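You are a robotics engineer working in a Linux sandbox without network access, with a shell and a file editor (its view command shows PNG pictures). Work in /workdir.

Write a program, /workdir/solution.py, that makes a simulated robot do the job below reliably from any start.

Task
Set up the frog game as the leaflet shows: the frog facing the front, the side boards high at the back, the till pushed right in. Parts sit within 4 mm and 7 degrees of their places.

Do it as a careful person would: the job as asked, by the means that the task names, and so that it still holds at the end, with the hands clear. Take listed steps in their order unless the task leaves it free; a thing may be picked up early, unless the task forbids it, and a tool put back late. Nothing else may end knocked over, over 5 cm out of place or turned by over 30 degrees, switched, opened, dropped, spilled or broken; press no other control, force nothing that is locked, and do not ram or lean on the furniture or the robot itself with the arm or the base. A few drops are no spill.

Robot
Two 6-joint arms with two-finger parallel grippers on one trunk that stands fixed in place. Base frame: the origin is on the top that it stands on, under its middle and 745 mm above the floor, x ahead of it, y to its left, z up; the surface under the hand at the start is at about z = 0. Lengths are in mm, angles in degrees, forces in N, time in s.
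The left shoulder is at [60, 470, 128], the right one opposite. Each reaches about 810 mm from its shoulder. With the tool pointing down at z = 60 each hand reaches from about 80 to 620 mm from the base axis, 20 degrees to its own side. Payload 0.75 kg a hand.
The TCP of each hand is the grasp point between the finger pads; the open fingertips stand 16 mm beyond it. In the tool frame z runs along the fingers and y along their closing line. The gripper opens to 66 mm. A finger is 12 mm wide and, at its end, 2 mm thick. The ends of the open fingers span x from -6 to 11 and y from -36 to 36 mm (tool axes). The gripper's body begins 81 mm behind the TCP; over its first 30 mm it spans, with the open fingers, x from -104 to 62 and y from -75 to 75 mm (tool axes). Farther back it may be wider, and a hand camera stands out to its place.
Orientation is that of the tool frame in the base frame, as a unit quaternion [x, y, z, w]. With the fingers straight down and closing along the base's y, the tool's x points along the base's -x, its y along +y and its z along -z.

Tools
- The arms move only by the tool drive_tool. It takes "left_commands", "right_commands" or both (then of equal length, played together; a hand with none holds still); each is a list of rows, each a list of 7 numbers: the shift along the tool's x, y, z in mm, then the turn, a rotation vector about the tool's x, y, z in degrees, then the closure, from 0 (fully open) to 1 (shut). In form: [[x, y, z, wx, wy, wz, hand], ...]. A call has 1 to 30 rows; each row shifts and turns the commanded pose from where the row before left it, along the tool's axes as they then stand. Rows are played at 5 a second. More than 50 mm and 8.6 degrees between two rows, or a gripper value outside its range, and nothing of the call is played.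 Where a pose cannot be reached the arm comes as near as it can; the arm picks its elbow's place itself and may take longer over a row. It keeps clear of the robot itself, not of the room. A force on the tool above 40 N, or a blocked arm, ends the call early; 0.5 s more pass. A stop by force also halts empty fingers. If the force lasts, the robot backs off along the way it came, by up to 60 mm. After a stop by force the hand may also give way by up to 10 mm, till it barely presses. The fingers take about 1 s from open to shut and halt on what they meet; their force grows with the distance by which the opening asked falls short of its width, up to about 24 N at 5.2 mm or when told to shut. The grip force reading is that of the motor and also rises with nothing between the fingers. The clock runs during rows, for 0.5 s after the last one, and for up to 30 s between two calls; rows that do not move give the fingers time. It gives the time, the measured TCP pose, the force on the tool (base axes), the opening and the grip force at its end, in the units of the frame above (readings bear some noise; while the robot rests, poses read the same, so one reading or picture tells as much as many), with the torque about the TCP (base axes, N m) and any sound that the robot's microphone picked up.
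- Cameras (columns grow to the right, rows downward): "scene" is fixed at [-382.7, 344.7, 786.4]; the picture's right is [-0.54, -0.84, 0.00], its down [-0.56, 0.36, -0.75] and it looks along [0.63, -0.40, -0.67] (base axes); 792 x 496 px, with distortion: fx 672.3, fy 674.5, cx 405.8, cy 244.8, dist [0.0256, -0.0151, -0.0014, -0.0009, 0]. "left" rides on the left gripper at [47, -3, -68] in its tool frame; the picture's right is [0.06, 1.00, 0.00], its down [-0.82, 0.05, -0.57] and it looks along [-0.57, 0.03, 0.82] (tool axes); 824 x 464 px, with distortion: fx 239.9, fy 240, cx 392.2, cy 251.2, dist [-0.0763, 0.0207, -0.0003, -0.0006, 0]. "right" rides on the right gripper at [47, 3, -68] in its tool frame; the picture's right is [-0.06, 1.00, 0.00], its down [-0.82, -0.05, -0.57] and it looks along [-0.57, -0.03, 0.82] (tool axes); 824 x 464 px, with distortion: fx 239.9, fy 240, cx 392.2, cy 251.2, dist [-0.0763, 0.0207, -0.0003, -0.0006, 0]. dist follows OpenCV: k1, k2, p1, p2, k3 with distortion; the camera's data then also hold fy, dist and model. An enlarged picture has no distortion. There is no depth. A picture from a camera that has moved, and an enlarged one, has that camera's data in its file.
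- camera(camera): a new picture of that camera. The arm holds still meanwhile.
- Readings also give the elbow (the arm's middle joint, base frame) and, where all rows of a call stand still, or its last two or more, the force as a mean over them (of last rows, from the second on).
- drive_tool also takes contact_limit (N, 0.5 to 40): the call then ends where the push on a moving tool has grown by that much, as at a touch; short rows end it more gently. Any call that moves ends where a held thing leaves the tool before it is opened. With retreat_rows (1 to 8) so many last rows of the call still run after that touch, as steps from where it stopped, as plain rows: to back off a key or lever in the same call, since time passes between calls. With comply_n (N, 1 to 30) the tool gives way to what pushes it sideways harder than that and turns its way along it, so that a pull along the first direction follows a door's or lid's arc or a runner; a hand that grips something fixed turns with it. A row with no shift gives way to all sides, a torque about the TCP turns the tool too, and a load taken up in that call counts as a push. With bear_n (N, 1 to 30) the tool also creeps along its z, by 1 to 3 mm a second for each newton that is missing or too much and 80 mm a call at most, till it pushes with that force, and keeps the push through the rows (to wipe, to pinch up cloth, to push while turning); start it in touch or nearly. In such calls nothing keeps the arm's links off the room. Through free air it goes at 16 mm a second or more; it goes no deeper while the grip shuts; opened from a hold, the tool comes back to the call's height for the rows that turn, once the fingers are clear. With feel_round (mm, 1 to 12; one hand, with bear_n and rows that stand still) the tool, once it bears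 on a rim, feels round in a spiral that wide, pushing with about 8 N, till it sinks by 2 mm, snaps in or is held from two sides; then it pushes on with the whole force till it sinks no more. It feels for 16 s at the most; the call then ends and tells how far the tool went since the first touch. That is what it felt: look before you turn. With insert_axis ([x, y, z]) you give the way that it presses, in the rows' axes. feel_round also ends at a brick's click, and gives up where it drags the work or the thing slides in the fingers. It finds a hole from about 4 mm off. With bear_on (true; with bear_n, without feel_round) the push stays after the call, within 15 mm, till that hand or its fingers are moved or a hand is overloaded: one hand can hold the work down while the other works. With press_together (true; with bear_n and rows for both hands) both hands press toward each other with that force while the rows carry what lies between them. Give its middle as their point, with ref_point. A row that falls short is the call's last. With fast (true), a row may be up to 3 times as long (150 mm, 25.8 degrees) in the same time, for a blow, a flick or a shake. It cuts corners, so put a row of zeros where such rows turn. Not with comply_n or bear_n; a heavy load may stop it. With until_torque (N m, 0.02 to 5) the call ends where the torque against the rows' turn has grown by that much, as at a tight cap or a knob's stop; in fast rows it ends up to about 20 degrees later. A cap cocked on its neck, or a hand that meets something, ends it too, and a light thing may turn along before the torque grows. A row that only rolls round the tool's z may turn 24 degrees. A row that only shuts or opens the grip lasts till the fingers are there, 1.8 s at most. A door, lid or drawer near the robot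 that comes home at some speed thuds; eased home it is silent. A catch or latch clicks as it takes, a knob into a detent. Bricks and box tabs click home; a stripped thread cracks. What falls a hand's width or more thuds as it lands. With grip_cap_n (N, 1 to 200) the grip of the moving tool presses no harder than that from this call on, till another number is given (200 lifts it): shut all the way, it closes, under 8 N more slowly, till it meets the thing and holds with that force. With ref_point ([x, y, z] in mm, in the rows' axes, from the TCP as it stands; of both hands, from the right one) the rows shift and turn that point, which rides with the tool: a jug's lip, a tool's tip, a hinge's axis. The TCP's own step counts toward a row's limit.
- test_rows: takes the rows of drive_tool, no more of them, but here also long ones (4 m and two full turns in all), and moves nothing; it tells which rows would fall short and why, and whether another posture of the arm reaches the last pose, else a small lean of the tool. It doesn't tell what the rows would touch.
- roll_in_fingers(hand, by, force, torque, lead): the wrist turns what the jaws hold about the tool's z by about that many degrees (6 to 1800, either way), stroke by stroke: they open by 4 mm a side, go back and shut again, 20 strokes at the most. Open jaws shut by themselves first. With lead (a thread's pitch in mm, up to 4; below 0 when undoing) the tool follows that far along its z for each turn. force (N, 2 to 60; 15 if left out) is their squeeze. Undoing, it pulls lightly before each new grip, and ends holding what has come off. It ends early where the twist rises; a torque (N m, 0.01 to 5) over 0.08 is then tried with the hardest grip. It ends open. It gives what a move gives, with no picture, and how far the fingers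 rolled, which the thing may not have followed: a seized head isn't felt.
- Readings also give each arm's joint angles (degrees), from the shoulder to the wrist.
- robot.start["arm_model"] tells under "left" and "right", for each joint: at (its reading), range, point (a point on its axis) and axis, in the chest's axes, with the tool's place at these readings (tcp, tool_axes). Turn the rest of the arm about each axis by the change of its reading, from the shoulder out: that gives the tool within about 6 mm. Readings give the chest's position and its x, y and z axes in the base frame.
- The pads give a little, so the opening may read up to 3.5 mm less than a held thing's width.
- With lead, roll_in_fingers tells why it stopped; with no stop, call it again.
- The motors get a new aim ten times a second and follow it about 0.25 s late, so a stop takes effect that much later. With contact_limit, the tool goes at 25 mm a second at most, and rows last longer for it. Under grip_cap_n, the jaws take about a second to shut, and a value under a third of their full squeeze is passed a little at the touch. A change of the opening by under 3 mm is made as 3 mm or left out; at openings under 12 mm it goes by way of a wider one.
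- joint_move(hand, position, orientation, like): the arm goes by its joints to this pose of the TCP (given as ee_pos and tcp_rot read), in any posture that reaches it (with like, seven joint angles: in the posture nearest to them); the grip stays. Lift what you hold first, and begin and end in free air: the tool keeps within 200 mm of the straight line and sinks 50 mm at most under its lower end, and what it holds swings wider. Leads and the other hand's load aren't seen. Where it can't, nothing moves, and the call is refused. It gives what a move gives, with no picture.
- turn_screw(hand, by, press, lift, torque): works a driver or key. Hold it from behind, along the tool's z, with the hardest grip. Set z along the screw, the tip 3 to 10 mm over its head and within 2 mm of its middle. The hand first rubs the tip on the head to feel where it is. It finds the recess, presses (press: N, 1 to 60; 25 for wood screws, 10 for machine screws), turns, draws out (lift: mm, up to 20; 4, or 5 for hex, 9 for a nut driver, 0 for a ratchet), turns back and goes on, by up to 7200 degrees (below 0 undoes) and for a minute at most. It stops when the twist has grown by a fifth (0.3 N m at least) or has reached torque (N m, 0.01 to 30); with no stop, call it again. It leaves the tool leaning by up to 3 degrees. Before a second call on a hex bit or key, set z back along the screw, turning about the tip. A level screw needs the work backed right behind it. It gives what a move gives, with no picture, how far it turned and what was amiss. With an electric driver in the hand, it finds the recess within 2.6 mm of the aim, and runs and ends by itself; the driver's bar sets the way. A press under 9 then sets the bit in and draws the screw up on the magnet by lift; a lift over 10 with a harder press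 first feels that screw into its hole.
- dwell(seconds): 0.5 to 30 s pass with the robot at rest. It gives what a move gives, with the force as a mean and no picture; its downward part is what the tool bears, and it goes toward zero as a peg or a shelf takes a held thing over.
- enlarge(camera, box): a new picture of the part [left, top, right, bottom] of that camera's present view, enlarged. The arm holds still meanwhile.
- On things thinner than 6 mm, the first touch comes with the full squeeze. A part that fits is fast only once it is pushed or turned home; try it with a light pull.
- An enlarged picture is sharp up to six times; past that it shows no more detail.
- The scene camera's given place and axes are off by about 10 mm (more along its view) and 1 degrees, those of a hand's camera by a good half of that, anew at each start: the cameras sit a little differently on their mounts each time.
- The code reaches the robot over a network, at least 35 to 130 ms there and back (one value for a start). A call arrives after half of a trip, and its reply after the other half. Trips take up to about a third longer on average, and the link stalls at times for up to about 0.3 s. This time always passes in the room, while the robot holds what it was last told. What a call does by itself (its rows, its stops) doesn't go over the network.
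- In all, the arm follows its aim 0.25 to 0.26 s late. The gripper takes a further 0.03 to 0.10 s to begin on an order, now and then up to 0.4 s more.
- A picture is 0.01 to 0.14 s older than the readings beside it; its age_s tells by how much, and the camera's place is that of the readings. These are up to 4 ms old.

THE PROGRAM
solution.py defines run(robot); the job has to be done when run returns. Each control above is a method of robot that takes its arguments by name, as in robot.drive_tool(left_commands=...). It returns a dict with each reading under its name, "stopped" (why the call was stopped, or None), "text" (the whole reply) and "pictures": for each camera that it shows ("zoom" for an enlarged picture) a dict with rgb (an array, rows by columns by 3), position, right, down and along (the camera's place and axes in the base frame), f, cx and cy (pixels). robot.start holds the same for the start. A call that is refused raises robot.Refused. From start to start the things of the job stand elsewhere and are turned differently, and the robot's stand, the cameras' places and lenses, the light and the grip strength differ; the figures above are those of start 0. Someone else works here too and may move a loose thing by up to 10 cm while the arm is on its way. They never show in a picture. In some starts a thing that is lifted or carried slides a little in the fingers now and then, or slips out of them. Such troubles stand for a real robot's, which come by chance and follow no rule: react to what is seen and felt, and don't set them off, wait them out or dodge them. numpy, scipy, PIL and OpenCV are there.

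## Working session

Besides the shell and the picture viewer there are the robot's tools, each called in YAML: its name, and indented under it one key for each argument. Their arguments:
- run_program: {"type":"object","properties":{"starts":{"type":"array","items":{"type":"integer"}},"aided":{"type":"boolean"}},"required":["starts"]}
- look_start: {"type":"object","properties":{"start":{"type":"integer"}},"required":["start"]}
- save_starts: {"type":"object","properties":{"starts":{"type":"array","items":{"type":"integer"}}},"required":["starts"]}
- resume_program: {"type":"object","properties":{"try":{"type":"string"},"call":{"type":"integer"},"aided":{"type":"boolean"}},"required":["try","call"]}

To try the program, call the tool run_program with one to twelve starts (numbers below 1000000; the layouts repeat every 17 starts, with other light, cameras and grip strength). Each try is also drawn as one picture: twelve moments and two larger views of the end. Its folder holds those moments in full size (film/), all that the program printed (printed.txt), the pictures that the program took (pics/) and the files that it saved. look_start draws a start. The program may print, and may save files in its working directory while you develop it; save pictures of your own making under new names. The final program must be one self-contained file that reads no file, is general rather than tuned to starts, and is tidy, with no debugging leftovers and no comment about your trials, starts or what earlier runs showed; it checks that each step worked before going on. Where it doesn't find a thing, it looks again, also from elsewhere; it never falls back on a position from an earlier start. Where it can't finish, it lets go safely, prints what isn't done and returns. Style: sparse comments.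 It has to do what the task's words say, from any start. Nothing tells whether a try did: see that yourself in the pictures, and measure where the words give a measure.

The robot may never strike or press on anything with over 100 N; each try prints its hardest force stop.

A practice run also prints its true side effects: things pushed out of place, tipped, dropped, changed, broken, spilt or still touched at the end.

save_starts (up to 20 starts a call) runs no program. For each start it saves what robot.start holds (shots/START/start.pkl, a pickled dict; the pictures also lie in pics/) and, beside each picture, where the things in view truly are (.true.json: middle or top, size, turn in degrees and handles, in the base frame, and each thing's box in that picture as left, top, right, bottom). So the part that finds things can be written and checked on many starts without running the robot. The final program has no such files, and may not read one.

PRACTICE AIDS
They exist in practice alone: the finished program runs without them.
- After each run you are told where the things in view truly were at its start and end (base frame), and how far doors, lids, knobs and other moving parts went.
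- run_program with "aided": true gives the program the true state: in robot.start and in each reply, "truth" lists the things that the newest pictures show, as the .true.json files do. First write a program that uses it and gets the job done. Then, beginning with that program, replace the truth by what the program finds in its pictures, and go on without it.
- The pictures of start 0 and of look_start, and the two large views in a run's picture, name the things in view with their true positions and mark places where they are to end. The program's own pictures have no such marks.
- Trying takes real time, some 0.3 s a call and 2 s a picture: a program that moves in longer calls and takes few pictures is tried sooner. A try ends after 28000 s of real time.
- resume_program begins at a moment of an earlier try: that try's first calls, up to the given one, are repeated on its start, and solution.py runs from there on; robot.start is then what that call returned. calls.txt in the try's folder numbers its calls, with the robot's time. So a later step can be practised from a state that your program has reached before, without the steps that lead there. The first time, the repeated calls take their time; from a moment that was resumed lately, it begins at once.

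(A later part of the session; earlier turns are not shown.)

```bash
cd /workdir; cat src/a_base.py src/b_solid.py src/c_models.py
```

```text
"""Sets up the frog game: frog, paddle wheel, bridges, back board, side boards, till.

Every part has a small solid model. Its edges are fitted to the hand cameras' pictures, both to
find the part and to steer it, in the fingers, onto its place on the cabinet.
"""
from itertools import product

import cv2
import numpy as np
from scipy.sparse.csgraph import dijkstra
from scipy.spatial import ConvexHull
from scipy.spatial.transform import Rotation


# ---------------------------------------------------------------- poses (4 x 4, mm and degrees)

def pose(p=(0, 0, 0), R=None):
    T = np.eye(4)
    T[:3, 3] = p
    if R is not None:
        T[:3, :3] = R
    return T


def shift(x=0.0, y=0.0, z=0.0):
    return pose((x, y, z))


def turn(x=0.0, y=0.0, z=0.0):
    return pose(R=Rotation.from_rotvec([x, y, z], degrees=True).as_matrix())


def to_pose(v):
    return shift(*v[:3]) @ turn(*v[3:])


def to_vec(T):
    return np.r_[T[:3, 3], Rotation.from_matrix(T[:3, :3]).as_rotvec(degrees=True)]


def inv(T):
    return pose(-T[:3, :3].T @ T[:3, 3], T[:3, :3].T)


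def apply(T, P):
    return np.asarray(P, float) @ T[:3, :3].T + T[:3, 3]


def norm(v):
    return np.linalg.norm(v, axis=-1)


def unit(v):
    return v / np.maximum(norm(v), 1e-9)[..., None]


def wrap(angle):
    return (angle + 180) % 360 - 180


def yaw_of(T):
    return np.degrees(np.arctan2(T[1, 0] - T[0, 1], T[0, 0] + T[1, 1]))


def tilt_of(T):
    return np.degrees(np.arccos(np.clip(T[2, 2], -1, 1)))


def flat(x, y, yaw, z=0.0):
    c, s = np.cos(np.radians(yaw)), np.sin(np.radians(yaw))
    return np.array([[c, -s, 0, x], [s, c, 0, y], [0, 0, 1, z], [0, 0, 0, 1]])


def from_axes(origin, axes):
    u, _, vt = np.linalg.svd(np.transpose(axes))
    return pose(origin, u @ vt)


def down(x, y, z, yaw=0.0, lean=0.0):
    """A tool pose with the fingers down; they point towards the camera's side by lean."""
    return flat(x, y, yaw, z) @ turn(y=180 + lean)


def above(tool, height):
    """The tool pose drawn back, as nearly upwards as the plane of its pads allows."""
    up = (0, 0, 1) - 0.02 * tool[:3, 2]
    return shift(*height * unit(up - (up @ tool[:3, 1]) * tool[:3, 1])) @ tool


# ---------------------------------------------------------------- solid models

class Solid:
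    """A convex piece of one colour, with points along its edges. Unseen pieces only hide others."""

    def __init__(self, points, colour, seen=True, creases=False, step=1.0):
        points = np.asarray(points, float)
        hull = ConvexHull(points)
        eq = hull.equations
        self.points, self.colour, self.volume = points[hull.vertices], colour, hull.volume
        self.planes = eq[np.unique(np.round(eq, 4) + 0.0, axis=0, return_index=True)[1]]
        rows = []
        for i, (corners, others) in enumerate(zip(hull.simplices, hull.neighbors) if seen else ()):
            for k, j in enumerate(others):
                bend = eq[i, :3] @ eq[j, :3]
                if j < i or bend > 0.9999:
                    continue
                a, b = points[np.delete(corners, k)]
                n = max(1, int(norm(b - a) / step))
                along = a + (b - a) * ((np.arange(n) + 0.5) / n)[:, None]
                rest = np.r_[unit(b - a), eq[i, :3], eq[j, :3], creases and bend < 0.6]
                rows.append(np.c_[along, np.tile(rest, (n, 1))])
        self.edges = np.vstack(rows) if rows else np.zeros((0, 13))


class Model:
    """Solids, and the rims of upright round holes in them: (x, y, radius, top, colour)."""

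    def __init__(self, solids, holes=()):
        self.solids = solids
        self.planes = np.vstack([s.planes for s in solids])
        self.starts = np.cumsum([0] + [len(s.planes) for s in solids[:-1]])
        self.points = np.vstack([s.points for s in solids])
        edges = [s.edges for s in solids]
        colours = [np.full(len(s.edges), s.colour) for s in solids]
        for x, y, r, top, colour in holes:
            a = np.linspace(0, 2 * np.pi, max(24, int(6 * r)), endpoint=False)
            c, s, o = np.cos(a), np.sin(a), np.zeros(len(a))
            edges.append(np.c_[x + r * c, y + r * s, o + top, -s, c, o, o, o, o + 1, -c, -s, o, o])
            colours.append(np.full(len(a), colour))
        self.edges, self.colours = np.vstack(edges), np.concatenate(colours)
        self.rims = np.arange(len(self.edges)) >= sum(len(s.edges) for s in solids)
        self.solid_colours = np.array([s.colour for s in solids])
        self.skin = thinned(np.vstack([self.points, self.edges[:, :3]]), 10)
        self.bounds = np.array([self.points.min(0), self.points.max(0)])
        self.middle = self.bounds.mean(0)

    def grounded(self, T, z=0.0):
        """The pose T, raised or lowered till the model's lowest point is at the height z."""
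        return shift(z=z - apply(T, self.points)[:, 2].min()) @ T

    def tumbles(self):
        """The ways in which the model can lie on a flat top."""
        centre = np.average([s.points.mean(0) for s in self.solids], 0, [s.volume for s in self.solids])
        planes, kept = ConvexHull(self.points).equations, []
        normals, heights = planes[:, :3], -planes @ np.r_[centre, 1]
        for k in np.argsort(heights):
            if (heights[k] * normals @ normals[k] < heights + 0.1).all() and all(n @ normals[k] < 0.93 for n in kept):
                kept.append(normals[k])
        return [self.grounded(pose(R=Rotation.align_vectors([[0, 0, -1]], [n])[0].as_matrix())) for n in kept]

    def distance(self, P, most=30.0):
        """About how far the nearest of the points lies outside the model."""
        P = P[((P > self.bounds[0] - most) & (P < self.bounds[1] + most)).all(1)]
        gaps = (P @ self.planes[:, :3].T + self.planes[:, 3]).astype(np.float32)
        return np.maximum.reduceat(gaps, self.starts, axis=1).min(initial=most)

    def mismatch(self, T):
        """How far the model, moved by T, sticks out of its own shape."""
        gaps = apply(T, self.skin) @ self.planes[:, :3].T + self.planes[:, 3]
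        return np.maximum.reduceat(gaps, self.starts, axis=1).min(1).max()

    def cast(self, origin, rays):
        """How far along each ray the model begins (inf: missed), and the colour there."""
        slope = (rays @ self.planes[:, :3].T).astype(np.float32)
        gap = (self.planes[:, :3] @ origin + self.planes[:, 3]).astype(np.float32)
        slope[slope == 0] = 1e-9
        t = -gap / slope
        enter = np.maximum.reduceat(np.where(slope < 0, t, -np.inf), self.starts, axis=1)
        leave = np.minimum.reduceat(np.where(slope > 0, t, np.inf), self.starts, axis=1)
        enter[(enter >= leave) | (enter <= 0)] = np.inf
        return enter.min(1), self.solid_colours[enter.argmin(1)]


def thinned(P, cell):
    return P[np.unique(np.round(P / cell), axis=0, return_index=True)[1]]


def filled(corners, step=15):
    """A grid of points between the eight corners of a box or wedge."""
    c = corners.reshape(2, 2, 2, 3)
    for axis in range(3):
        a, b = c.take(0, axis), c.take(1, axis)
        c = np.linspace(a, b, int(norm(b - a).max() / step) + 2, axis=axis)
    return c.reshape(-1, 3)


def box(xs, ys, zs):
    return np.array([(x, y, z) for x in xs for y in ys for z in zs], float)


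def slab(outline, axis, span):
    """A flat outline drawn out along an axis."""
    return np.vstack([np.insert(np.array(outline, float), axis, s, axis=1) for s in span])


def lathe(centre, axis, profile, n=12):
    """Rings (place along the axis, radius) round an axis through centre."""
    a = (np.arange(n) + 0.5) * 2 * np.pi / n
    ring = np.c_[np.cos(a), np.sin(a)]
    return np.vstack([slab(np.array(centre) + r * ring, axis, [s]) for s, r in profile])


def egg(centre, radii, lean=0.0):
    lat = np.radians(np.linspace(-78, 78, 7))
    ball = lathe((0, 0), 2, zip(np.sin(lat), np.cos(lat)), 14)
    return apply(shift(*centre) @ turn(x=lean), ball * radii)


# ---------------------------------------------------------------- the game's parts
# The cabinet's frame: origin on the table under its middle, x to its right, y to its back.

GREEN, BRASS, STEEL, RED, CREAM, WOOD, BROWN, BLACK = range(8)
TABLE_TINT, TABLE_LIGHT = (0.10, -0.10), 4.75
TOP = 62.0


def ramp(x, lo, hi):
    return np.clip((x - lo) / (hi - lo), 0, 1)


def tints(rgb):
    """Red and blue against green, and lightness, as logarithms."""
    R, G, B = np.moveaxis(np.log(rgb + 8), -1, 0)
    return R - G, B - G, G


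def likeness(rgb, colour):
    """How well white-balanced pixels suit a colour, or one colour for each row, from 0 to 1."""
    if np.ndim(colour):
        out = np.zeros(rgb.shape[:-1], np.float32)
        for c in np.unique(colour):
            out[colour == c] = likeness(rgb[colour == c], c)
        return out
    r, b, light = tints(rgb)
    if colour == GREEN:
        return ramp(r, 0.0, -0.12) * ramp(b, -0.6, -0.45)
    if colour == BRASS:
        return ramp(b, -0.35, -0.55) * ramp(r, 0.6, 0.45)
    if colour == STEEL:
        return ramp(r - b, 0.16, 0.08) * ramp(r, -0.2, -0.12) * ramp(light, 3.6, 4.0)
    if colour == RED:
        return ramp(r, 0.22, 0.4) * ramp(b, -0.38, -0.24)
    if colour == CREAM:
        return ramp(r + b, -0.02, -0.07) * ramp(b, -0.42, -0.3) * ramp(r, -0.12, -0.04)
    if colour == WOOD:
        return ramp(b, -0.16, -0.26) * ramp(b, -0.7, -0.55) * ramp(r, 0.5, 0.38) * ramp(r, 0.02, 0.1)
    if colour == BROWN:
        return ramp(r, 0.15, 0.3)
    return ramp(light, 4.5, 4.2) * ramp(np.abs(r), 0.25, 0.12)


def channel(x, y, yaw):
    """A brass post with a slot; (x, y) is the slot's closed end, which lies towards yaw."""
    cheeks = [slab([(3.5 * s, 0), (7.5 * s, 0), (7.5 * s, 32), (5 * s, 32), (3.5 * s, 29)], 0, (0, -8))
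              for s in (-1, 1)]
    return [Solid(apply(flat(x, y, yaw, TOP), p), BRASS) for p in cheeks + [box((0, 2.5), (-7.5, 7.5), (0, 32))]]


def cabinet_model():
    solids = [Solid(box((-140, 140), (-110, 110), (TOP - 8, TOP)), GREEN),
              Solid(box((-140, 140), (-110, 110), (0, 9)), BROWN, creases=True)]
    for s in (-1, 1):
        solids += [Solid(lathe((s * x, y), 2, [(TOP, 3), (TOP + 9.5, 3), (TOP + 11.2, 1.5)]), BRASS)
                   for x, y in ((20, 35), (56, -60), (114, -60))]
        solids += channel(119.2 * s, 100.2, 90 - 90 * s) + channel(131.1, 87.2 * s, 90 * s)
        solids += channel(-131.1, 87.2 * s, 90 * s)
        fork = (19.2 * s, 22.8 * s)
        solids.append(Solid(box(fork, (-68.9, -51.1), (TOP, TOP + 21)), BRASS))
        solids += [Solid(slab(np.array([(3.6, 21), (8.9, 21), (8.9, 34), (5.1, 34), (3.6, 31)]) * (t, 1)
                              + (-60, TOP), 0, fork), BRASS) for t in (-1, 1)]
        solids += [Solid(box((a * s, b * s), (-110, 110), (9, TOP - 8)), BROWN, creases=True)
                   for a, b in ((52, 60), (129, 140))]
    holes = ((-85, 45), (85, 45), (-85, -60), (0, -60), (85, -60))
    return Model(solids, [(x, y, 16.85, TOP, GREEN) for x, y in holes])


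def frog_model():
    solids = [Solid(box((-27, 27), (-28, 28), (0, 12)), BRASS, creases=True),
              Solid(egg((0, 4, 26), (16, 22, 15)), BRASS),
              Solid(egg((0, -14.3, 46.7), (16.4, 16.6, 5.9), -31), BRASS),
              Solid(egg((0, -17, 33), (16, 15, 3), 10), BRASS),
              Solid(egg((0, -16, 39.5), (13.6, 10.7, 5.2)), BROWN, seen=False)]
    for s in (-1, 1):
        solids += [Solid(egg((16.6 * s, 16.5, 19), (6.3, 10.5, 7.5)), BRASS),
                   Solid(egg((8.9 * s, -11, 52.2), (4.2, 4.2, 4.2)), BRASS)]
    return Model(solids, [(20 * s, 0, 3.7, 12, BRASS) for s in (-1, 1)])


def wheel_model():
    paddles = [Solid(apply(turn(x=a), box((-17, 17), (-19, 19), (-1.5, 1.5))), BRASS) for a in (45, 135)]
    return Model(paddles + [Solid(lathe((0, 0), 0, [(-29, 3), (29, 3)]), STEEL)])


def bridge_model():
    a = np.linspace(0, np.pi, 11)
    outer, inner = (np.vstack([(r, 0), np.c_[r * np.cos(a), 16 + r * np.sin(a)], (-r, 0)]) for r in (22.5, 19.5))
    solids = [Solid(slab(np.vstack([outer[k:k + 2], inner[k:k + 2]]), 1, (-9, 9)), STEEL) for k in range(12)]
    solids += [Solid(lathe((x, 0), 2, [(0, 8), (8, 8)], 20), STEEL, creases=True) for x in (-29, 29)]
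    return Model(solids, [(x, 0, 3.6, 8, STEEL) for x in (-29, 29)])


def till_model():
    walls = (((-50, -46), (0, 84)), ((46, 50), (0, 84)), ((-50, 50), (0, 1)), ((-50, 50), (80, 84)))
    return Model([Solid(box(xs, ys, (0, 36)), WOOD) for xs, ys in walls] + [
        Solid(box((-50, 50), (0, 84), (0, 4)), WOOD),
        Solid(box((-58, 58), (-8, 0), (0, 42)), RED),
        Solid(lathe((0, 21), 1, [(-8, 4.5), (-18, 4.5)]), BRASS),
        Solid(lathe((0, 21), 1, [(-18, 9), (-27.5, 9)], 16), BRASS)])


def obstacle(*pieces):
    return Model([Solid(p, BLACK, seen=False) for p in pieces])


def board_model(outline, colour):
    return Model([Solid(slab(outline, 1, (-3, 3)), colour)])


TIP, ROOT = box((-2.1, 8.3), (-0.1, 0.3), (16,)), box((-23.9, 20.4), (6, 26.8), (-45,))
KNUCKLE = box((-26, 22), (6, 38), (-45, -90))
FINGER = np.vstack([filled(np.stack([TIP, ROOT], 1), 8), filled(KNUCKLE)])
BLOCKS = (box((-22, 22), (-75, 75), (-81, -105)), box((34, 64), (-20, 20), (-58, -100)),
          box((-104, 35), (-25, 25), (-98, -145)), box((-35, 35), (-35, 35), (-145, -220)))
TUBE = box((-35, 35), (-35, 35), (-235, 130))
HAND, SLEEVE = np.vstack([filled(b, 14) for b in BLOCKS]), filled(TUBE, 36)


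def finger_model(width):
    """The two fingers in the tool's frame. Only their ends are fitted."""
    between = lambda s: TIP + s * (ROOT - TIP)
    pieces = ((TIP, between(0.62)), (between(0.6), ROOT), (between(0.62), KNUCKLE))
    return Model([Solid((np.vstack(p) + (0, width / 2, 0)) * (1, s, 1), BLACK, seen=k == 0)
                  for s in (-1, 1) for k, p in enumerate(pieces)])


CABINET, FROG, WHEEL, BRIDGE, TILL = cabinet_model(), frog_model(), wheel_model(), bridge_model(), till_model()
BACK = board_model([(s * x, z) for s in (-1, 1) for x, z in ((118, 0), (118, 75), (90, 97), (45, 111), (0, 115))], CREAM)
SIDE = board_model([(-86, 0), (86, 0), (86, 75), (60, 75), (-86, 42)], RED)
BODY, FOREARM = obstacle(*BLOCKS), obstacle(TUBE)
TABLE = obstacle(box((-900, 900), (-900, 900), (-200, 0)))
RACK = obstacle(box((-75, 75), (-60, 60), (0, 24)))
LEAFLET = obstacle(slab([(0, 0), (193, 0), (112, 265)], 1, (-414, 6)))
MAST = obstacle(lathe((0, 0), 2, [(0, 48), (46, 48)]), lathe((0, 0), 2, [(46, 32), (600, 32)]))
ARM_FOOT = obstacle(lathe((0, 0), 2, [(0, 107), (22, 107)]), lathe((0, 0), 2, [(0, 88), (155, 88), (200, 50)]))
```

```bash
cd /workdir; cat src/d_vision.py
```

```text
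# ---------------------------------------------------------------- fitting models to pictures

class Frame:
    """A pose to be estimated. It is believed to within sigma, along and about its own axes."""

    def __init__(self, T, sigma=None):
        self.T, self.prior = T.copy(), T.copy()
        self.sigma = None if sigma is None else np.repeat(sigma, 6 // len(sigma)).astype(float)


def chained(frames):
    T = np.eye(4)
    for f in frames:
        T = T @ f.T
    return T


def camera_pose(picture):
    return from_axes(picture["position"], [picture[k] for k in ("right", "down", "along")])


class View:
    """A picture, the chain of frames that leads to its camera, and the things in it."""

    def __init__(self, picture, chain):
        self.rgb = cv2.GaussianBlur(picture["rgb"].astype(np.float32), (0, 0), 0.6)
        self.f = np.array([picture["f"], picture.get("fy", picture["f"])])
        self.c = np.array([picture["cx"], picture["cy"]])
        self.dist = np.array(picture.get("dist", np.zeros(5)), float)
        self.size = np.array(self.rgb.shape[1::-1])
        self.chain, self.things = chain, []

    def add(self, model, chain, fitted=True):
        self.things.append((model, chain, fitted))
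        return self

    def pixels(self, uv):
        return cv2.remap(self.rgb, uv.astype(np.float32), None, cv2.INTER_LINEAR, borderMode=cv2.BORDER_REPLICATE)

    def balance(self):
        """Balances the colours by the fingers (the first thing in view), then finely by the table."""
        model, chain, _ = self.things[0]

        def grey(solids):
            blend = lambda P: np.random.default_rng(0).dirichlet(np.full(len(P), 0.7), 300) @ P
            uv = self.project(apply(self.relative(chain), np.vstack([blend(s.points) for s in solids])))
            seen = self.pixels(uv[None, self.inside(uv)])[0] + 0.5
            seen = seen[seen.sum(1) > min(20, 0.5 * seen.sum(1).max())]
            return np.median(seen[seen.sum(1) < 2 * np.percentile(seen.sum(1), 30)], 0)

        ends, roots = grey(model.solids[::3]), grey(model.solids[1::3] + model.solids[2::3])
        self.rgb *= (30 * roots[1] / roots / max(ends[1], roots[1])).astype(np.float32)
        uv = np.mgrid[0:self.size[0]:5, 0:self.size[1] // 2:5].reshape(2, -1).T
        x, y, _ = self.at_height(uv, 0).T
        r, b, light = tints(self.pixels(uv[None])[0])
        likely = (x > -60) & (x < 600) & (np.abs(y) < 620) & (light > 4)
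        seen, table = np.c_[r, b][likely], np.array(TABLE_TINT)
        for width in (0.09, 0.08, 0.07, 0.06, 0.05, 0.04, 0.03, 0.03):
            weight = np.exp(-0.5 * (norm(seen - table) / width) ** 2)
            table = (weight @ seen + 5 * table) / (weight.sum() + 5)
        if weight.sum() > 0.04 * len(light) and norm(table - TABLE_TINT) < 0.22:
            dim = TABLE_LIGHT - weight @ light[likely] / weight.sum()
            self.rgb *= np.exp(1.08 * np.insert(TABLE_TINT - table, 1, 0) + dim).astype(np.float32)

    def relative(self, chain):
        return inv(chained(self.chain)) @ chained(chain)

    def project(self, P):
        xy = P[:, :2] / np.maximum(P[:, 2:], 1.0)
        x, y = xy.T
        k1, k2, p1, p2, k3 = self.dist
        r2 = x * x + y * y
        q = np.minimum(r2, 6.0)
        xy = xy * (1 + q * (k1 + q * (k2 + q * k3)))[:, None]
        xy += np.c_[2 * p1 * x * y + p2 * (q + 2 * x * x), p1 * (q + 2 * y * y) + 2 * p2 * x * y]
        return xy * self.f + self.c

    def rays(self, uv):
        uv = np.asarray(uv, float).reshape(-1, 2)
        P = np.c_[(uv - self.c) / self.f, np.ones(len(uv))]
        for _ in range(8 if self.dist.any() else 0):
            P[:, :2] += (uv - self.project(P)) / self.f
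        return P

    def at_height(self, uv, z):
        """Where the rays through these pixels pass the height z."""
        C = chained(self.chain)
        d = self.rays(uv) @ C[:3, :3].T
        return C[:3, 3] + d * ((z - C[2, 3]) / np.minimum(d[:, 2], -0.05))[:, None]

    def silhouettes(self, model, T):
        """The outline in the picture and the colour of each solid, the lowest first."""
        camera, out = inv(chained(self.chain)), []
        for solid in sorted(model.solids, key=lambda s: (s.points @ T[2, :3]).max()):
            P = apply(camera @ T, solid.points)
            if P[:, 2].max() > 10:
                uv = np.clip(self.project(P), -2000, 3000).astype(np.float32)
                out.append((cv2.convexHull(uv)[:, 0], solid.colour))
        return out

    def clear(self):
        """1 where a thing on the table or on the cabinet's top would show, 0 where known things are."""
        mask = np.ones(self.rgb.shape[:2], np.float32)
        for model, chain, _ in sorted(self.things, key=lambda t: t[0] is not CABINET):
            for outline, colour in self.silhouettes(model, chained(chain)):
                paint(mask, outline, int(colour == GREEN))
        return cv2.erode(mask, np.ones((3, 3)))

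    def inside(self, uv, margin=3):
        return ((uv > margin) & (uv < self.size - 1 - margin)).all(1)

    def cast(self, rays):
        """Depth, colour and index of the nearest modelled thing along each ray."""
        depth = np.full(len(rays), np.inf)
        colour, index = np.full(len(rays), -1), np.full(len(rays), -1)
        for k, (model, chain, _) in enumerate(self.things):
            T = inv(self.relative(chain))
            t, c = model.cast(T[:3, 3], rays @ T[:3, :3].T)
            near = t < depth
            depth[near], colour[near], index[near] = t[near], c[near], k
        return depth, colour, index

    def outline(self, model, chain, most=400):
        """The model's visible edge points: place, outward normal in the picture, colour, crease."""
        T = self.relative(chain)
        E = model.edges
        sight = inv(T)[:3, 3] - E[:, :3]
        a, b = (E[:, 6:9] * sight).sum(1) > 0, (E[:, 9:12] * sight).sum(1) > 0
        crease = a & b & (E[:, 12] > 0)
        P = apply(T, E[:, :3])
        uv = self.project(P)
        k = np.flatnonzero(((a != b) | crease) & (P[:, 2] > 15) & self.inside(uv))
        cell = 2.0
        while True:
            k = k[np.unique((uv[k] // cell) @ [1, 4096], return_index=True)[1]]
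            if len(k) <= 1.5 * most:
                break
            cell *= 1.5
        E, P, uv, crease, colour = E[k], P[k], uv[k], crease[k], model.colours[k]
        along = self.project(P + 0.1 * E[:, 3:6] @ T[:3, :3].T) - uv
        normal = unit(along[:, ::-1] * [1, -1])
        out = self.project(P + 0.1 * (E[:, 6:9] + E[:, 9:12]) @ T[:3, :3].T) - uv
        normal *= np.where((out * normal).sum(1) < 0, -1, 1)[:, None]
        keep = norm(along) > 0.03 * self.f[0] / P[:, 2]
        keep &= self.cast(P / P[:, 2:])[0] > P[:, 2] - 0.5
        depth, beyond, _ = self.cast(self.rays(uv + 1.5 * normal))
        rim = model.rims[k]
        keep &= crease | rim | ((depth > P[:, 2] - 0.5) & (beyond != colour))
        return E[keep, :3], normal[keep], colour[keep], crease[keep]

    def match(self, model, chain, reach, most=400):
        """Looks along each edge point's normal for the edge in the picture."""
        P, normal, colour, crease = self.outline(model, chain, most)
        if len(P) == 0:
            return P, normal, np.zeros((0, 2)), np.zeros(0)
        uv = self.project(apply(self.relative(chain), P))
        offsets = np.arange(-np.ceil(reach) - 4, np.ceil(reach) + 5)
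        at = uv[:, None] + offsets[:, None] * normal[:, None]
        strip = sum(self.pixels(at + s * normal[:, None, ::-1] * [1, -1]) for s in (-1, 0, 1)) / 3
        inner, outer = strip[:, 1:-5], strip[:, 5:-1]
        slope = norm(strip[:, 4:-2] - strip[:, 2:-4])
        contrast = slope / (np.maximum(norm(inner), norm(outer)) + 20)
        own, other = likeness(inner, colour), likeness(outer, colour)
        agrees = np.where(crease[:, None], np.minimum(own, other), own * (1 - 0.8 * other))
        offsets = offsets[3:-3]
        quality = np.minimum(contrast / 0.1, 1) * agrees
        peak = (slope[:, 1:-1] >= slope[:, :-2]) & (slope[:, 1:-1] > slope[:, 2:])
        score = quality[:, 1:-1] * peak * np.exp(-0.7 * (offsets[1:-1] / reach) ** 2)
        i, j = np.arange(len(P)), score.argmax(1) + 1
        lo, mid, hi = slope[i, j - 1], slope[i, j], slope[i, j + 1]
        found = offsets[j] + np.clip(0.5 * (hi - lo) / np.maximum(2 * mid - lo - hi, 1e-6), -0.5, 0.5)
        weight = quality[i, j] * (score[i, j - 1] > 0.08)
        return P, normal, uv + found[:, None] * normal, weight


def fit(views, reaches=(12, 6, 3, 2), most=400):
    """Moves all free frames till the models' edges lie on those in the pictures.

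    Returns, by model, the share of its visible edge points that were met, and their number.
    """
    frames = []
    for v in views:
        for f in v.chain + [f for _, chain, fitted in v.things if fitted for f in chain]:
            if f.sigma is not None and f not in frames:
                frames.append(f)
    slot = {f: slice(6 * k, 6 * k + 6) for k, f in enumerate(frames)}
    for reach in reaches:
        matches = [(v, model, chain, *v.match(model, chain, reach, most))
                   for v in views for model, chain, fitted in v.things if fitted]
        for width in (0.6 * reach, 0.4 * reach, 0.25 * reach, 0.25 * reach):
            H, g = np.zeros((6 * len(frames),) * 2), np.zeros(6 * len(frames))
            met = {}
            for v, model, chain, P, normal, target, weight in matches:
                Q = apply(v.relative(chain), P)
                uv = v.project(Q)
                miss = ((target - uv) * normal).sum(1)
                met.setdefault(model, []).extend((np.abs(miss) < 1.2) & (weight > 0.15))
                grad = np.stack([((v.project(Q + d) - uv) * normal).sum(1) for d in np.eye(3) * 0.01], 1) * 100
                J = np.zeros((len(P), len(g)))
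                for sign, links in ((1, chain), (-1, v.chain)):
                    for k, f in enumerate(links):
                        if f in slot:
                            T = inv(v.relative(links[:k + 1]))
                            d = grad @ T[:3, :3].T
                            J[:, slot[f]] += sign * np.c_[d, np.radians(np.cross(apply(T, Q), d))]
                w = weight / (1 + (miss / (width + 0.3)) ** 2) ** 2 / (1 + 0.5 * width) ** 2
                H += J.T @ (J * w[:, None])
                g += J.T @ (miss * w)
            for f in frames:
                H[slot[f], slot[f]] += np.diag(f.sigma ** -2)
                g[slot[f]] += to_vec(inv(f.T) @ f.prior) / f.sigma ** 2
            step = np.linalg.solve(H, g) if frames else g
            for f in frames:
                f.T = f.T @ to_pose(step[slot[f]])
    for f in frames:
        f.spread = np.sqrt(np.diag(np.linalg.inv(H))[slot[f]])
    return {model: (np.mean(m) if m else 0.0, len(m)) for model, m in met.items()}


def paint(canvas, outline, value):
    cv2.fillConvexPoly(canvas, np.round(outline * 16).astype(np.int32), value, shift=4)


class Finder:
    """Looks in one picture for the poses at which a model's silhouette covers its colours."""

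    def __init__(self, view, model):
        self.view, self.model, self.main = view, model, model.solid_colours[0]
        clear = view.clear()
        maps = {c: likeness(view.rgb, c).astype(np.float32) * clear for c in set(model.solid_colours)}
        size = view.f[0] / (chained(view.chain)[2, 3] - 30) * norm(np.ptp(model.bounds, axis=0))
        heat = cv2.GaussianBlur(maps[self.main], (0, 0), size / 8) - 1.2 * cv2.blur(maps[self.main], (int(1.3 * size),) * 2)
        peaks = np.argwhere((heat == cv2.dilate(heat, np.ones((int(size / 3) + 1,) * 2))) & (heat > 0.03))
        self.peaks = [p[::-1] for p in sorted(peaks, key=lambda p: -heat[tuple(p)])]
        self.shrink = min(1.0, 60 / size)
        shrunk = lambda m: cv2.resize(m, None, fx=self.shrink, fy=self.shrink, interpolation=cv2.INTER_AREA)
        self.maps, self.clear = {c: shrunk(m) for c, m in maps.items()}, shrunk(clear)
        self.play = int(size * self.shrink / 4) + 2

    def slide(self, T, play):
        """The best cover (1 at most) within so many pixels of the pose T, and the pose that has it."""
        view, middle = self.view, apply(T, self.model.middle)
        pieces = [((outline + 0.5) * self.shrink - 0.5, c) for outline, c in view.silhouettes(self.model, T)]
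        corners = np.vstack([outline for outline, _ in pieces] or [[(0, 0), (999, 999)]])
        corner, span = np.floor(corners.min(0)) - 4, np.ceil(np.ptp(corners, axis=0)).astype(int) + 9
        if span.max() > 400:
            return 0, T
        masks = {c: np.zeros(span[::-1], np.float32) for c in self.maps}
        for outline, c in pieces:
            paint(masks[c], outline - corner, 1)
        whole = np.max(list(masks.values()), 0)
        ring = cv2.dilate(whole, np.ones((7, 7))) - whole
        crop = lambda m: cv2.warpAffine(m, np.c_[np.eye(2), play - corner], tuple(span + 2 * play))
        overlap = lambda m, mask: cv2.matchTemplate(crop(m), mask, cv2.TM_CCORR)
        score = sum(overlap(m, 2 * masks[c] - ring) for c, m in self.maps.items()) - overlap(self.clear, whole)
        best = np.array(np.unravel_index(score.argmax(), score.shape))[::-1] - play
        centre = view.project(apply(inv(chained(view.chain)), [middle]))
        a, b = view.at_height(np.r_[centre, centre + best / self.shrink], middle[2])
        return score.max() / whole.sum(), shift(*(b - a)) @ T

    def guesses(self, rests, yaws, allowed=lambda T: True, seeds=6):
        """Covers and poses round the most likely spots, the best first."""
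        found = []
        for peak in self.peaks:
            poses = []
            for rest in rests:
                x, y, z = apply(rest, self.model.middle)
                place = self.view.at_height(peak, z)[0]
                poses += filter(allowed, [flat(*place[:2], yaw) @ shift(-x, -y) @ rest for yaw in yaws])
            tries = sorted([self.slide(T, self.play) for T in poses], key=lambda t: -t[0])
            found += [self.slide(T, self.play) for _, T in tries[:8 + len(tries) // 20]]
            seeds -= bool(poses)
            if not seeds:
                break
        return sorted(found, key=lambda t: -t[0])


def find_leaflet(view):
    """The leaflet's pose, from the white margin along its foot and its near side; None if it isn't seen."""
    clear = view.clear()
    paper = (2 * likeness(view.rgb, STEEL) - 1) * clear
    face = lambda y, s: np.stack(np.broadcast_arrays(0.39 * s, y, 0.92 * s), 1)
    along, up = np.linspace(-400, -10, 40), np.linspace(10, 150, 20)
    inner = np.vstack([face(along, 5), face(-5, up)])
    outer = np.vstack([face(along, 0) - (8, 0, 0), face(10, up)])
    places = np.mgrid[250:620:5, -420:-60:6, 0:1].reshape(3, -1).T
    camera, best = inv(chained(view.chain)), (12, None)
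    for yaw in range(-21, 22, 3):
        def seen(P):
            uv = view.project(apply(camera, (places[:, None] + apply(flat(0, 0, yaw), P)).reshape(-1, 3)))
            return cv2.remap(paper, uv.astype(np.float32).reshape(len(places), -1, 2), None, cv2.INTER_LINEAR)

        score = np.minimum(seen(inner), -seen(outer)).sum(1)
        if score.max() > best[0]:
            best = score.max(), flat(*places[score.argmax(), :2], yaw)
    log("leaflet", best[0])
    return best[1]
```

```bash
cd /workdir; cat src/e_arm.py src/f_calibrate.py
```

```text
# ---------------------------------------------------------------- the arms

JOINTS = [0, 1, 3, 4, 5, 6]
OPEN, WRIST = 66.0, (0, 0, -200)


class Trouble(Exception):
    """A step has not worked."""


class Arm:
    """One arm. Its poses are the true ones: the read joint angles plus calibrated offsets."""

    def __init__(self, robot, hand):
        start, model = robot.start, robot.start["arm_model"][hand]
        self.robot, self.hand, self.side = robot, hand, 1 if hand == "left" else -1
        chest = from_axes(start["chest position"], start["chest axes"])
        self.links, last = [], np.eye(4)
        for j in JOINTS:
            axis = Rotation.align_vectors([model["axis"][j]], [[0, 0, 1]])[0].as_matrix()
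            joint = chest @ pose(model["point"][j], axis)
            self.links.append(inv(last) @ joint @ flat(0, 0, -model["at"][j]))
            last = joint
        self.links = np.array(self.links + [inv(last) @ chest @ from_axes(model["tcp"], model["tool_axes"])])
        self.shoulder, self.outward = apply(chest, model["point"][1]), turn(x=180 * (self.links[4, 2, 3] < 0))
        self.home, self.limits = np.array(model["at"])[JOINTS], np.array(model["range"])[JOINTS]
        self.misreadings = [Frame(np.eye(4), [1e-3] * 5 + [2.5]) for _ in JOINTS]
        self.offsets, self.bias, self.lead = np.zeros(6), np.zeros(6), np.zeros(6)
        self.opening, self.command, self.berth = OPEN, None, down(230, 340 * self.side, 240)
        self.held, self.grasp, self.hold = None, None, None
        self.read(start)
        self.aim = self.q
        self.mount = Frame(inv(self.T) @ camera_pose(start["pictures"][hand]), (5, 0.6))

    def frames(self, q):
        turns = np.tile(np.eye(4), (7, 1, 1))
        c, s = np.cos(np.radians(q)), np.sin(np.radians(q))
        turns[:6, 0, 0], turns[:6, 0, 1], turns[:6, 1, 0], turns[:6, 1, 1] = c, -s, s, c
        F = self.links @ turns
        for k in range(1, 7):
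            F[k] = F[k - 1] @ F[k]
        return F

    def fk(self, q):
        return self.frames(q)[-1]

    def ik(self, T):
        """Sets joint after joint: three bring the wrist to its place and three turn the tool."""
        q, wrist = self.home.copy(), apply(T, WRIST) - self.shoulder
        for joint in (0, 2, 1, 3, 4, 5) * 2:
            F = self.frames(q)
            have, want = apply(F[6], WRIST) - self.shoulder, wrist
            if joint == 2:
                upper, fore = norm(F[2, :3, 3] - self.shoulder), norm(F[2, :3, 3] - self.shoulder - have)
                bend = lambda v: np.arccos(np.clip((v @ v - upper ** 2 - fore ** 2) / (2 * upper * fore), -1, 1))
                q[2] += np.degrees(bend(want) - bend(have))
                continue
            if joint == 3:
                have, want = F[4, :3, 2], np.cross(F[4, :3, 3] - F[3, :3, 3], T[:3, 2])
            elif joint > 3:
                have, want = (G[:3, 2 if joint == 4 else 0] for G in (F[6], T))
            (a, b, _), (c, d, _) = have @ F[joint, :3, :3], want @ F[joint, :3, :3]
            q[joint] = wrap(q[joint] + np.degrees(np.arctan2(a * d - b * c, a * c + b * d)))
        return q

    def stretch(self, T):
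        return norm(apply(T, WRIST) - self.shoulder)

    def spans(self, T):
        """Whether the arm is neither stretched nor cramped with the tool at T."""
        return self.stretch(T) < 598 and norm((apply(T, [WRIST, (0, 0, 0)]) - self.shoulder)[:, :2]).min() > 120

    def solve(self, T):
        """The joint angles for a pose, or None where the arm doesn't reach it with ease."""
        if self.spans(T):
            q = self.ik(T)
            if q[4] > 15 and (np.abs(q - self.offsets - self.limits.mean(1)) < np.ptp(self.limits, axis=1) / 2 - 4).all():
                return q

    def strain(self, poses):
        """A cost that grows as any of the poses comes near the arm's limits; inf beyond them."""
        angles = [self.solve(T) for T in poses]
        if any(q is None for q in angles):
            return np.inf
        roll = max(abs(q[5]) for q in angles)
        return 0.01 * roll + max(roll - 160, 0) + 0.7 * max(max(map(self.stretch, poses)) - 572, 0)

    def bearing(self, p):
        d = p[:2] - self.shoulder[:2]
        return np.degrees(np.arctan2(d[1], d[0]))

    def gaze(self, target, distance, yaw, lean=0.0):
        """The pose that has the target in the clear part of the picture. At yaw 0 it looks out along the arm."""
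        bearing = self.bearing(target)
        T = down(0, 0, 0, bearing + self.side * yaw, lean)
        T = shift(*(target - apply(T, np.array([47, 0, -68]) + distance * np.array([-0.24, 0, 0.97])))) @ T
        for _ in range(12):
            if self.spans(T):
                break
            T = shift(*apply(flat(0, 0, bearing), (-15, 0, 0))) @ T
        return T

    def read(self, reply):
        value = lambda name: reply[f"{self.hand}_{name}"]
        tool = pose(value("ee_pos"), Rotation.from_quat(value("tcp_rot")).as_matrix())
        self.q = self.ik(tool) + self.offsets
        self.T, self.width, self.force = self.fk(self.q), value("width"), np.array(value("contact_force"))

    def adopt_calibration(self):
        change = np.array([to_vec(f.T)[5] for f in self.misreadings]) - self.offsets
        self.offsets, self.aim, self.q = self.offsets + change, self.aim + change, self.q + change
        self.T = self.fk(self.q)

    def chain(self):
        """The frames that lead to the tool, with each joint's offset free."""
        frames = []
        for link, angle, misreading in zip(self.links, self.q - self.offsets, self.misreadings):
            frames += [Frame(link @ flat(0, 0, angle)), misreading]
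        return frames + [Frame(self.links[-1])]

    def order(self, q):
        """The pose to command for these joint angles, allowing for the joints' sag and friction."""
        F = self.frames(q)
        load = np.array([0.7, 0.95, 0.45]) @ np.cross(F[1, :3, 2], F[[2, 4, 6], :3, 3] - F[1, :3, 3])[:, 2]
        sag = np.array([0, -0.00142 * load, 0.4, 0, 0, 0])
        friction = np.array([0.13, 0.2 + 0.0007 * abs(load), 0.38, 0.11, 0.16, 0.19])
        return self.fk(q - self.offsets - sag + self.bias + self.lead * friction)

    def anchor(self):
        """Rows are steps from the commanded pose, so that pose has to be set outright first."""
        self.aim, self.lead, self.bias = self.q, np.zeros(6), np.zeros(6)
        self.command = self.order(self.aim)
        try:
            self.read(self.robot.joint_move(hand=self.hand, position=self.command[:3, 3].tolist(),
                                            orientation=Rotation.from_matrix(self.command[:3, :3]).as_quat().tolist()))
        except self.robot.Refused:
            self.command = self.fk(self.q - self.offsets)

    def play(self, path):
        """Runs through joint angles, a row each."""
        rows = []
        for q in path:
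            self.lead, self.aim = np.clip(self.lead + 10 * (q - self.aim), -1, 1), q
            step = inv(self.command) @ self.order(q)
            size = to_vec(step)
            for left in range(int(max(norm(size[:3]) / 45, norm(size[3:]) / 8)) + 1, 0, -1):
                row = to_vec(step) / left
                step, self.command = inv(to_pose(row)) @ step, self.command @ to_pose(row)
                rows.append(row.tolist() + [float(1 - self.opening / OPEN)])
        for k in range(0, len(rows), 30):
            reply = self.robot.drive_tool(**{self.hand + "_commands": rows[k:k + 30]})
            self.read(reply)
            if reply["stopped"] or "out of reach" in reply["text"]:
                self.anchor()
                raise Trouble(f"the {self.hand} arm was stopped: {reply['stopped'] or 'out of reach'}")
        if self.held and not self.holds():
            raise Trouble(f"the {self.held.name} has slipped out of the fingers")

    def holds(self):
        return max(self.grasp.width - 6, 0.8) < self.width < self.grasp.width + 3

    def reach(self, goal):
        q = self.solve(goal)
        if q is None:
            raise Trouble(f"the {self.hand} arm does not reach")
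        return q

    def line(self, goal, step, start=None):
        """Joint angles along a straight line of the TCP, starting and ending gently."""
        a, b = self.aim if start is None else start, self.reach(goal)
        p, d = self.fk(a)[:3, 3], goal[:3, 3] - self.fk(a)[:3, 3]
        n = int(1.5 * max(norm(d), 5 * np.abs(b - a).max()) / step) + 1
        shares = 0.5 - 0.5 * np.cos(np.pi * np.arange(1, n + 1) / n)
        return [self.ik(pose(p + s * d, self.fk(a + s * (b - a))[:3, :3])) for s in shares] + [b]

    def sweep(self, a, b, step):
        """Joint angles straight from a to b, starting and ending gently."""
        n = int(1.5 * max(norm(self.fk(a)[:3, 3] - self.fk(b)[:3, 3]), 5 * np.abs(b - a).max()) / step) + 1
        return [a + s * (b - a) for s in 0.5 - 0.5 * np.cos(np.pi * np.arange(1, n + 1) / n)]

    def go(self, goal, step=35):
        self.play(self.line(goal, step))

    def approach(self, goal, points=((0, 0, 0),), tolerance=1.7):
        """Comes down to the goal, again and again, learning the joints' sag, till points of the tool are in place."""
        # Every joint moves on the way down, so friction always holds it back by the same amount.
        high = self.reach(shift(z=20) @ goal) + [0.6, 0, 0, 0.6, 0, 0.6]
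        for attempt in range(4):
            if attempt:
                self.bias = self.bias + 0.7 * (self.aim - self.q)
            self.play(self.line(self.fk(high), 20) + self.line(goal, 6, high))
            miss = apply(self.T, points) - apply(goal, points)
            log("  approach", miss.ravel())
            if norm(miss[:, :2]).max() < tolerance and np.abs(miss[:, 2]).max() < 2:
                break

    def grip(self, opening):
        self.opening = opening
        self.play([self.aim] * 7)

    def rise(self, height):
        """Draws the tool back upwards, as far as it reaches."""
        for share in (1, 0.7, 0.4):
            goal = above(self.fk(self.aim), share * height)
            if self.solve(goal) is not None:
                return self.go(goal, 15)

    def hand_points(self, opening):
        return np.vstack([HAND] + [(FINGER + (0, opening / 2, 0)) * (1, s, 1) for s in (-1, 1)])

    def body(self):
        """Points on the hand, and on what it holds, in the tool's frame."""
        points = self.hand_points(max(self.width, self.opening))
        return np.vstack([points, apply(self.hold, self.held.model.skin)]) if self.held else points

    def points(self, q, body):
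        """The body's points and the forearm's, in the base frame."""
        F = self.frames(q)
        return np.vstack([apply(F[6], body), apply(F[3] @ self.outward, SLEEVE)])

    def things(self, q=None):
        """The hand, the forearm and the load as models with their poses."""
        F = self.frames(self.q if q is None else q)
        things = [(BODY, F[6]), (finger_model(round(self.width)), F[6]), (FOREARM, F[3] @ self.outward)]
        return things + ([(self.held.model, F[6] @ self.hold)] if self.held else [])

    def look(self):
        self.read(self.robot.dwell(seconds=0.5))
        picture = self.robot.camera(camera=self.hand)["pictures"][self.hand]
        view = View(picture, [Frame(self.T, (0.7, 0.15)), Frame(self.mount.T)])
        view.add(finger_model(self.width), view.chain[:1], fitted=False)
        view.balance()
        return view


# ---------------------------------------------------------------- calibration

ON_TABLE, ANYHOW = (30, 30, 0.4, 0.15, 0.15, 20), (30, 30, 15, 20, 20, 20)


def best_fit(views, frame, starts, reaches, most=150, loyalty=0.0):
    """Fits from each start of one frame and keeps the best, or the first. Returns the share of edge points met."""
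    frames = {f for v in views for f in v.chain + [f for _, chain, _ in v.things for f in chain]}
    before, results = {f: f.T for f in frames}, []
    for T in starts:
        for f in frames:
            f.T = before[f]
        frame.T = frame.prior = T
        met = fit(views, reaches, most).values()
        share = sum(share * n for share, n in met) / (sum(n for _, n in met) + 10)
        results.append((share + (0 if results else loyalty), share, {f: f.T for f in frames}))
    _, share, poses = max(results, key=lambda r: r[0])
    for f in frames:
        f.T = poses[f]
    frame.prior = frame.T
    return share


def measure(views, model, T, sigma, reaches=(12, 8, 4, 3, 2), most=200):
    """Fits one model from the pose T. Returns the share of its edge points met, and its pose."""
    frame = Frame(shift(*apply(T, model.middle)), sigma)
    chain = [frame, Frame(inv(frame.T) @ T)]
    met = best_fit([view.add(model, chain) for view in views], frame, [frame.T], reaches, most)
    for view in views:
        view.things.pop()
    return met, chained(chain)


def spot(views, model, rests, yaws, allowed, sigma):
    """The pose at which the pictures show the model, or None."""
    finders, tried, found = [Finder(view, model) for view in views], [], []
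    for cover, T in sorted([g for f in finders for g in f.guesses(rests, yaws, allowed)], key=lambda g: -g[0]):
        apart = lambda other: norm(apply(T, model.points) - apply(other, model.points)).mean()
        if cover > 0.08 and len(tried) < 10 * len(views) and all(apart(other) > 6 for other in tried):
            tried.append(T)
            met, T = measure(views, model, T, sigma, (20, 12, 8, 4, 3, 2) if sigma is ANYHOW else (12, 8, 4, 3, 2))
            found.append((np.mean([f.slide(T, 1)[0] for f in finders]) + 2 * met, T))
    found.sort(key=lambda f: -f[0])
    log("  spot", [(round(float(s), 2), T[:3, 3].round(), round(yaw_of(T)), round(tilt_of(T))) for s, T in found[:4]])
    if found and found[0][0] > 1.55:
        best, T = found[0]
        rivals = [score for score, other in found if norm(apply(T, model.middle) - apply(other, model.middle)) < 20
                  and model.mismatch(inv(T) @ other) > 7]
        return T if best > max(rivals, default=0) + 0.15 else None


def calibrate_mount(arm):
    """Finds where the camera really sits, from the fingers in its picture."""
    view = View(arm.robot.start["pictures"][arm.hand], [arm.mount]).add(finger_model(arm.width), [])
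    starts = [shift(*d) @ arm.mount.T for d in np.vstack([np.zeros(3), 8 * np.eye(3), -8 * np.eye(3)])]
    if best_fit([view], arm.mount, starts, (30, 20, 12, 8, 5, 3, 2)) < 0.6:
        raise Trouble(f"the {arm.hand} camera does not show its fingers")


def find_cabinet(arm):
    for target in ((210, 0), (280, 40 * arm.side), (180, 120 * arm.side), (330, 150 * arm.side)):
        arm.go(arm.gaze(np.r_[target, TOP], 300, 120, 10))
        view = arm.look()
        guesses = [T for _, T in Finder(view, CABINET).guesses([np.eye(4)], range(0, 360, 15), seeds=1)[:6]]
        cabinet = Frame(np.eye(4), (30, 4))
        view.add(CABINET, [cabinet])
        if guesses and best_fit([view], cabinet, guesses + [T @ turn(z=180) for T in guesses], (25, 15, 10, 6, 3, 2)) > 0.55:
            return cabinet.T
    raise Trouble("the cabinet was not found")


def calibrate(arms):
    """Finds the joints' offsets from many views of the cabinet. Returns the cabinet's pose."""
    cabinet, views = None, []
    for arm in arms:
        calibrate_mount(arm)
        arm.anchor()
        arm.go(arm.berth)
    for arm in arms:
        if cabinet is None:
            T = find_cabinet(arm)
            cabinet = Frame(flat(*T[:2, 3], yaw_of(T)), (1e3, 1e3, 0.3, 0.05, 0.05, 1e3))
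        own = []
        for distance, yaw, lean, opening in ((280, 120, 10, 66), (190, 70, 10, 20), (200, 0, -10, 66),
                                            (260, -30, -35, 10), (200, -80, 0, 66), (190, 150, -10, 40)):
            goal = arm.gaze(apply(cabinet.T, (0, 0, TOP)), distance, yaw, lean)
            if arm.solve(goal) is None:
                continue
            arm.opening = opening
            arm.go(goal)
            arm.grip(opening)
            view = arm.look()
            slack = Frame(np.eye(4), (30, 4))
            tool = arm.chain() + [slack]
            view.chain = [Frame(arm.T), slack, Frame(arm.mount.T)]
            view.things = [(view.things[0][0], view.chain[:2], False), (CABINET, [Frame(cabinet.T)], True)]
            starts = [shift(*d) for d in ((0, 0, 0), (20, 0, 0), (-20, 0, 0), (0, 20, 0), (0, -20, 0))]
            share = best_fit([view], slack, starts, (25, 15, 10, 6, 3, 2))
            if share > 0.55:
                slack.prior, slack.sigma = np.eye(4), np.repeat((0.3, 0.08), 3)
                view.chain = tool + [arm.mount]
                view.things = [(view.things[0][0], tool, True), (CABINET, [cabinet], True)]
                own.append(view)
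                fit(views + own, (3, 2), 200)
                for a in arms:
                    a.adopt_calibration()
        if len(own) < 3:
            raise Trouble(f"the {arm.hand} camera could not be calibrated")
        views += own
        arm.go(arm.berth)
    fit(views, (3, 2, 2))
    for arm in arms:
        arm.adopt_calibration()
        log(arm.hand, arm.offsets)
    log("slack", np.array([to_vec(v.chain[-2].T) for v in views]).std(0))
    return cabinet.T
```

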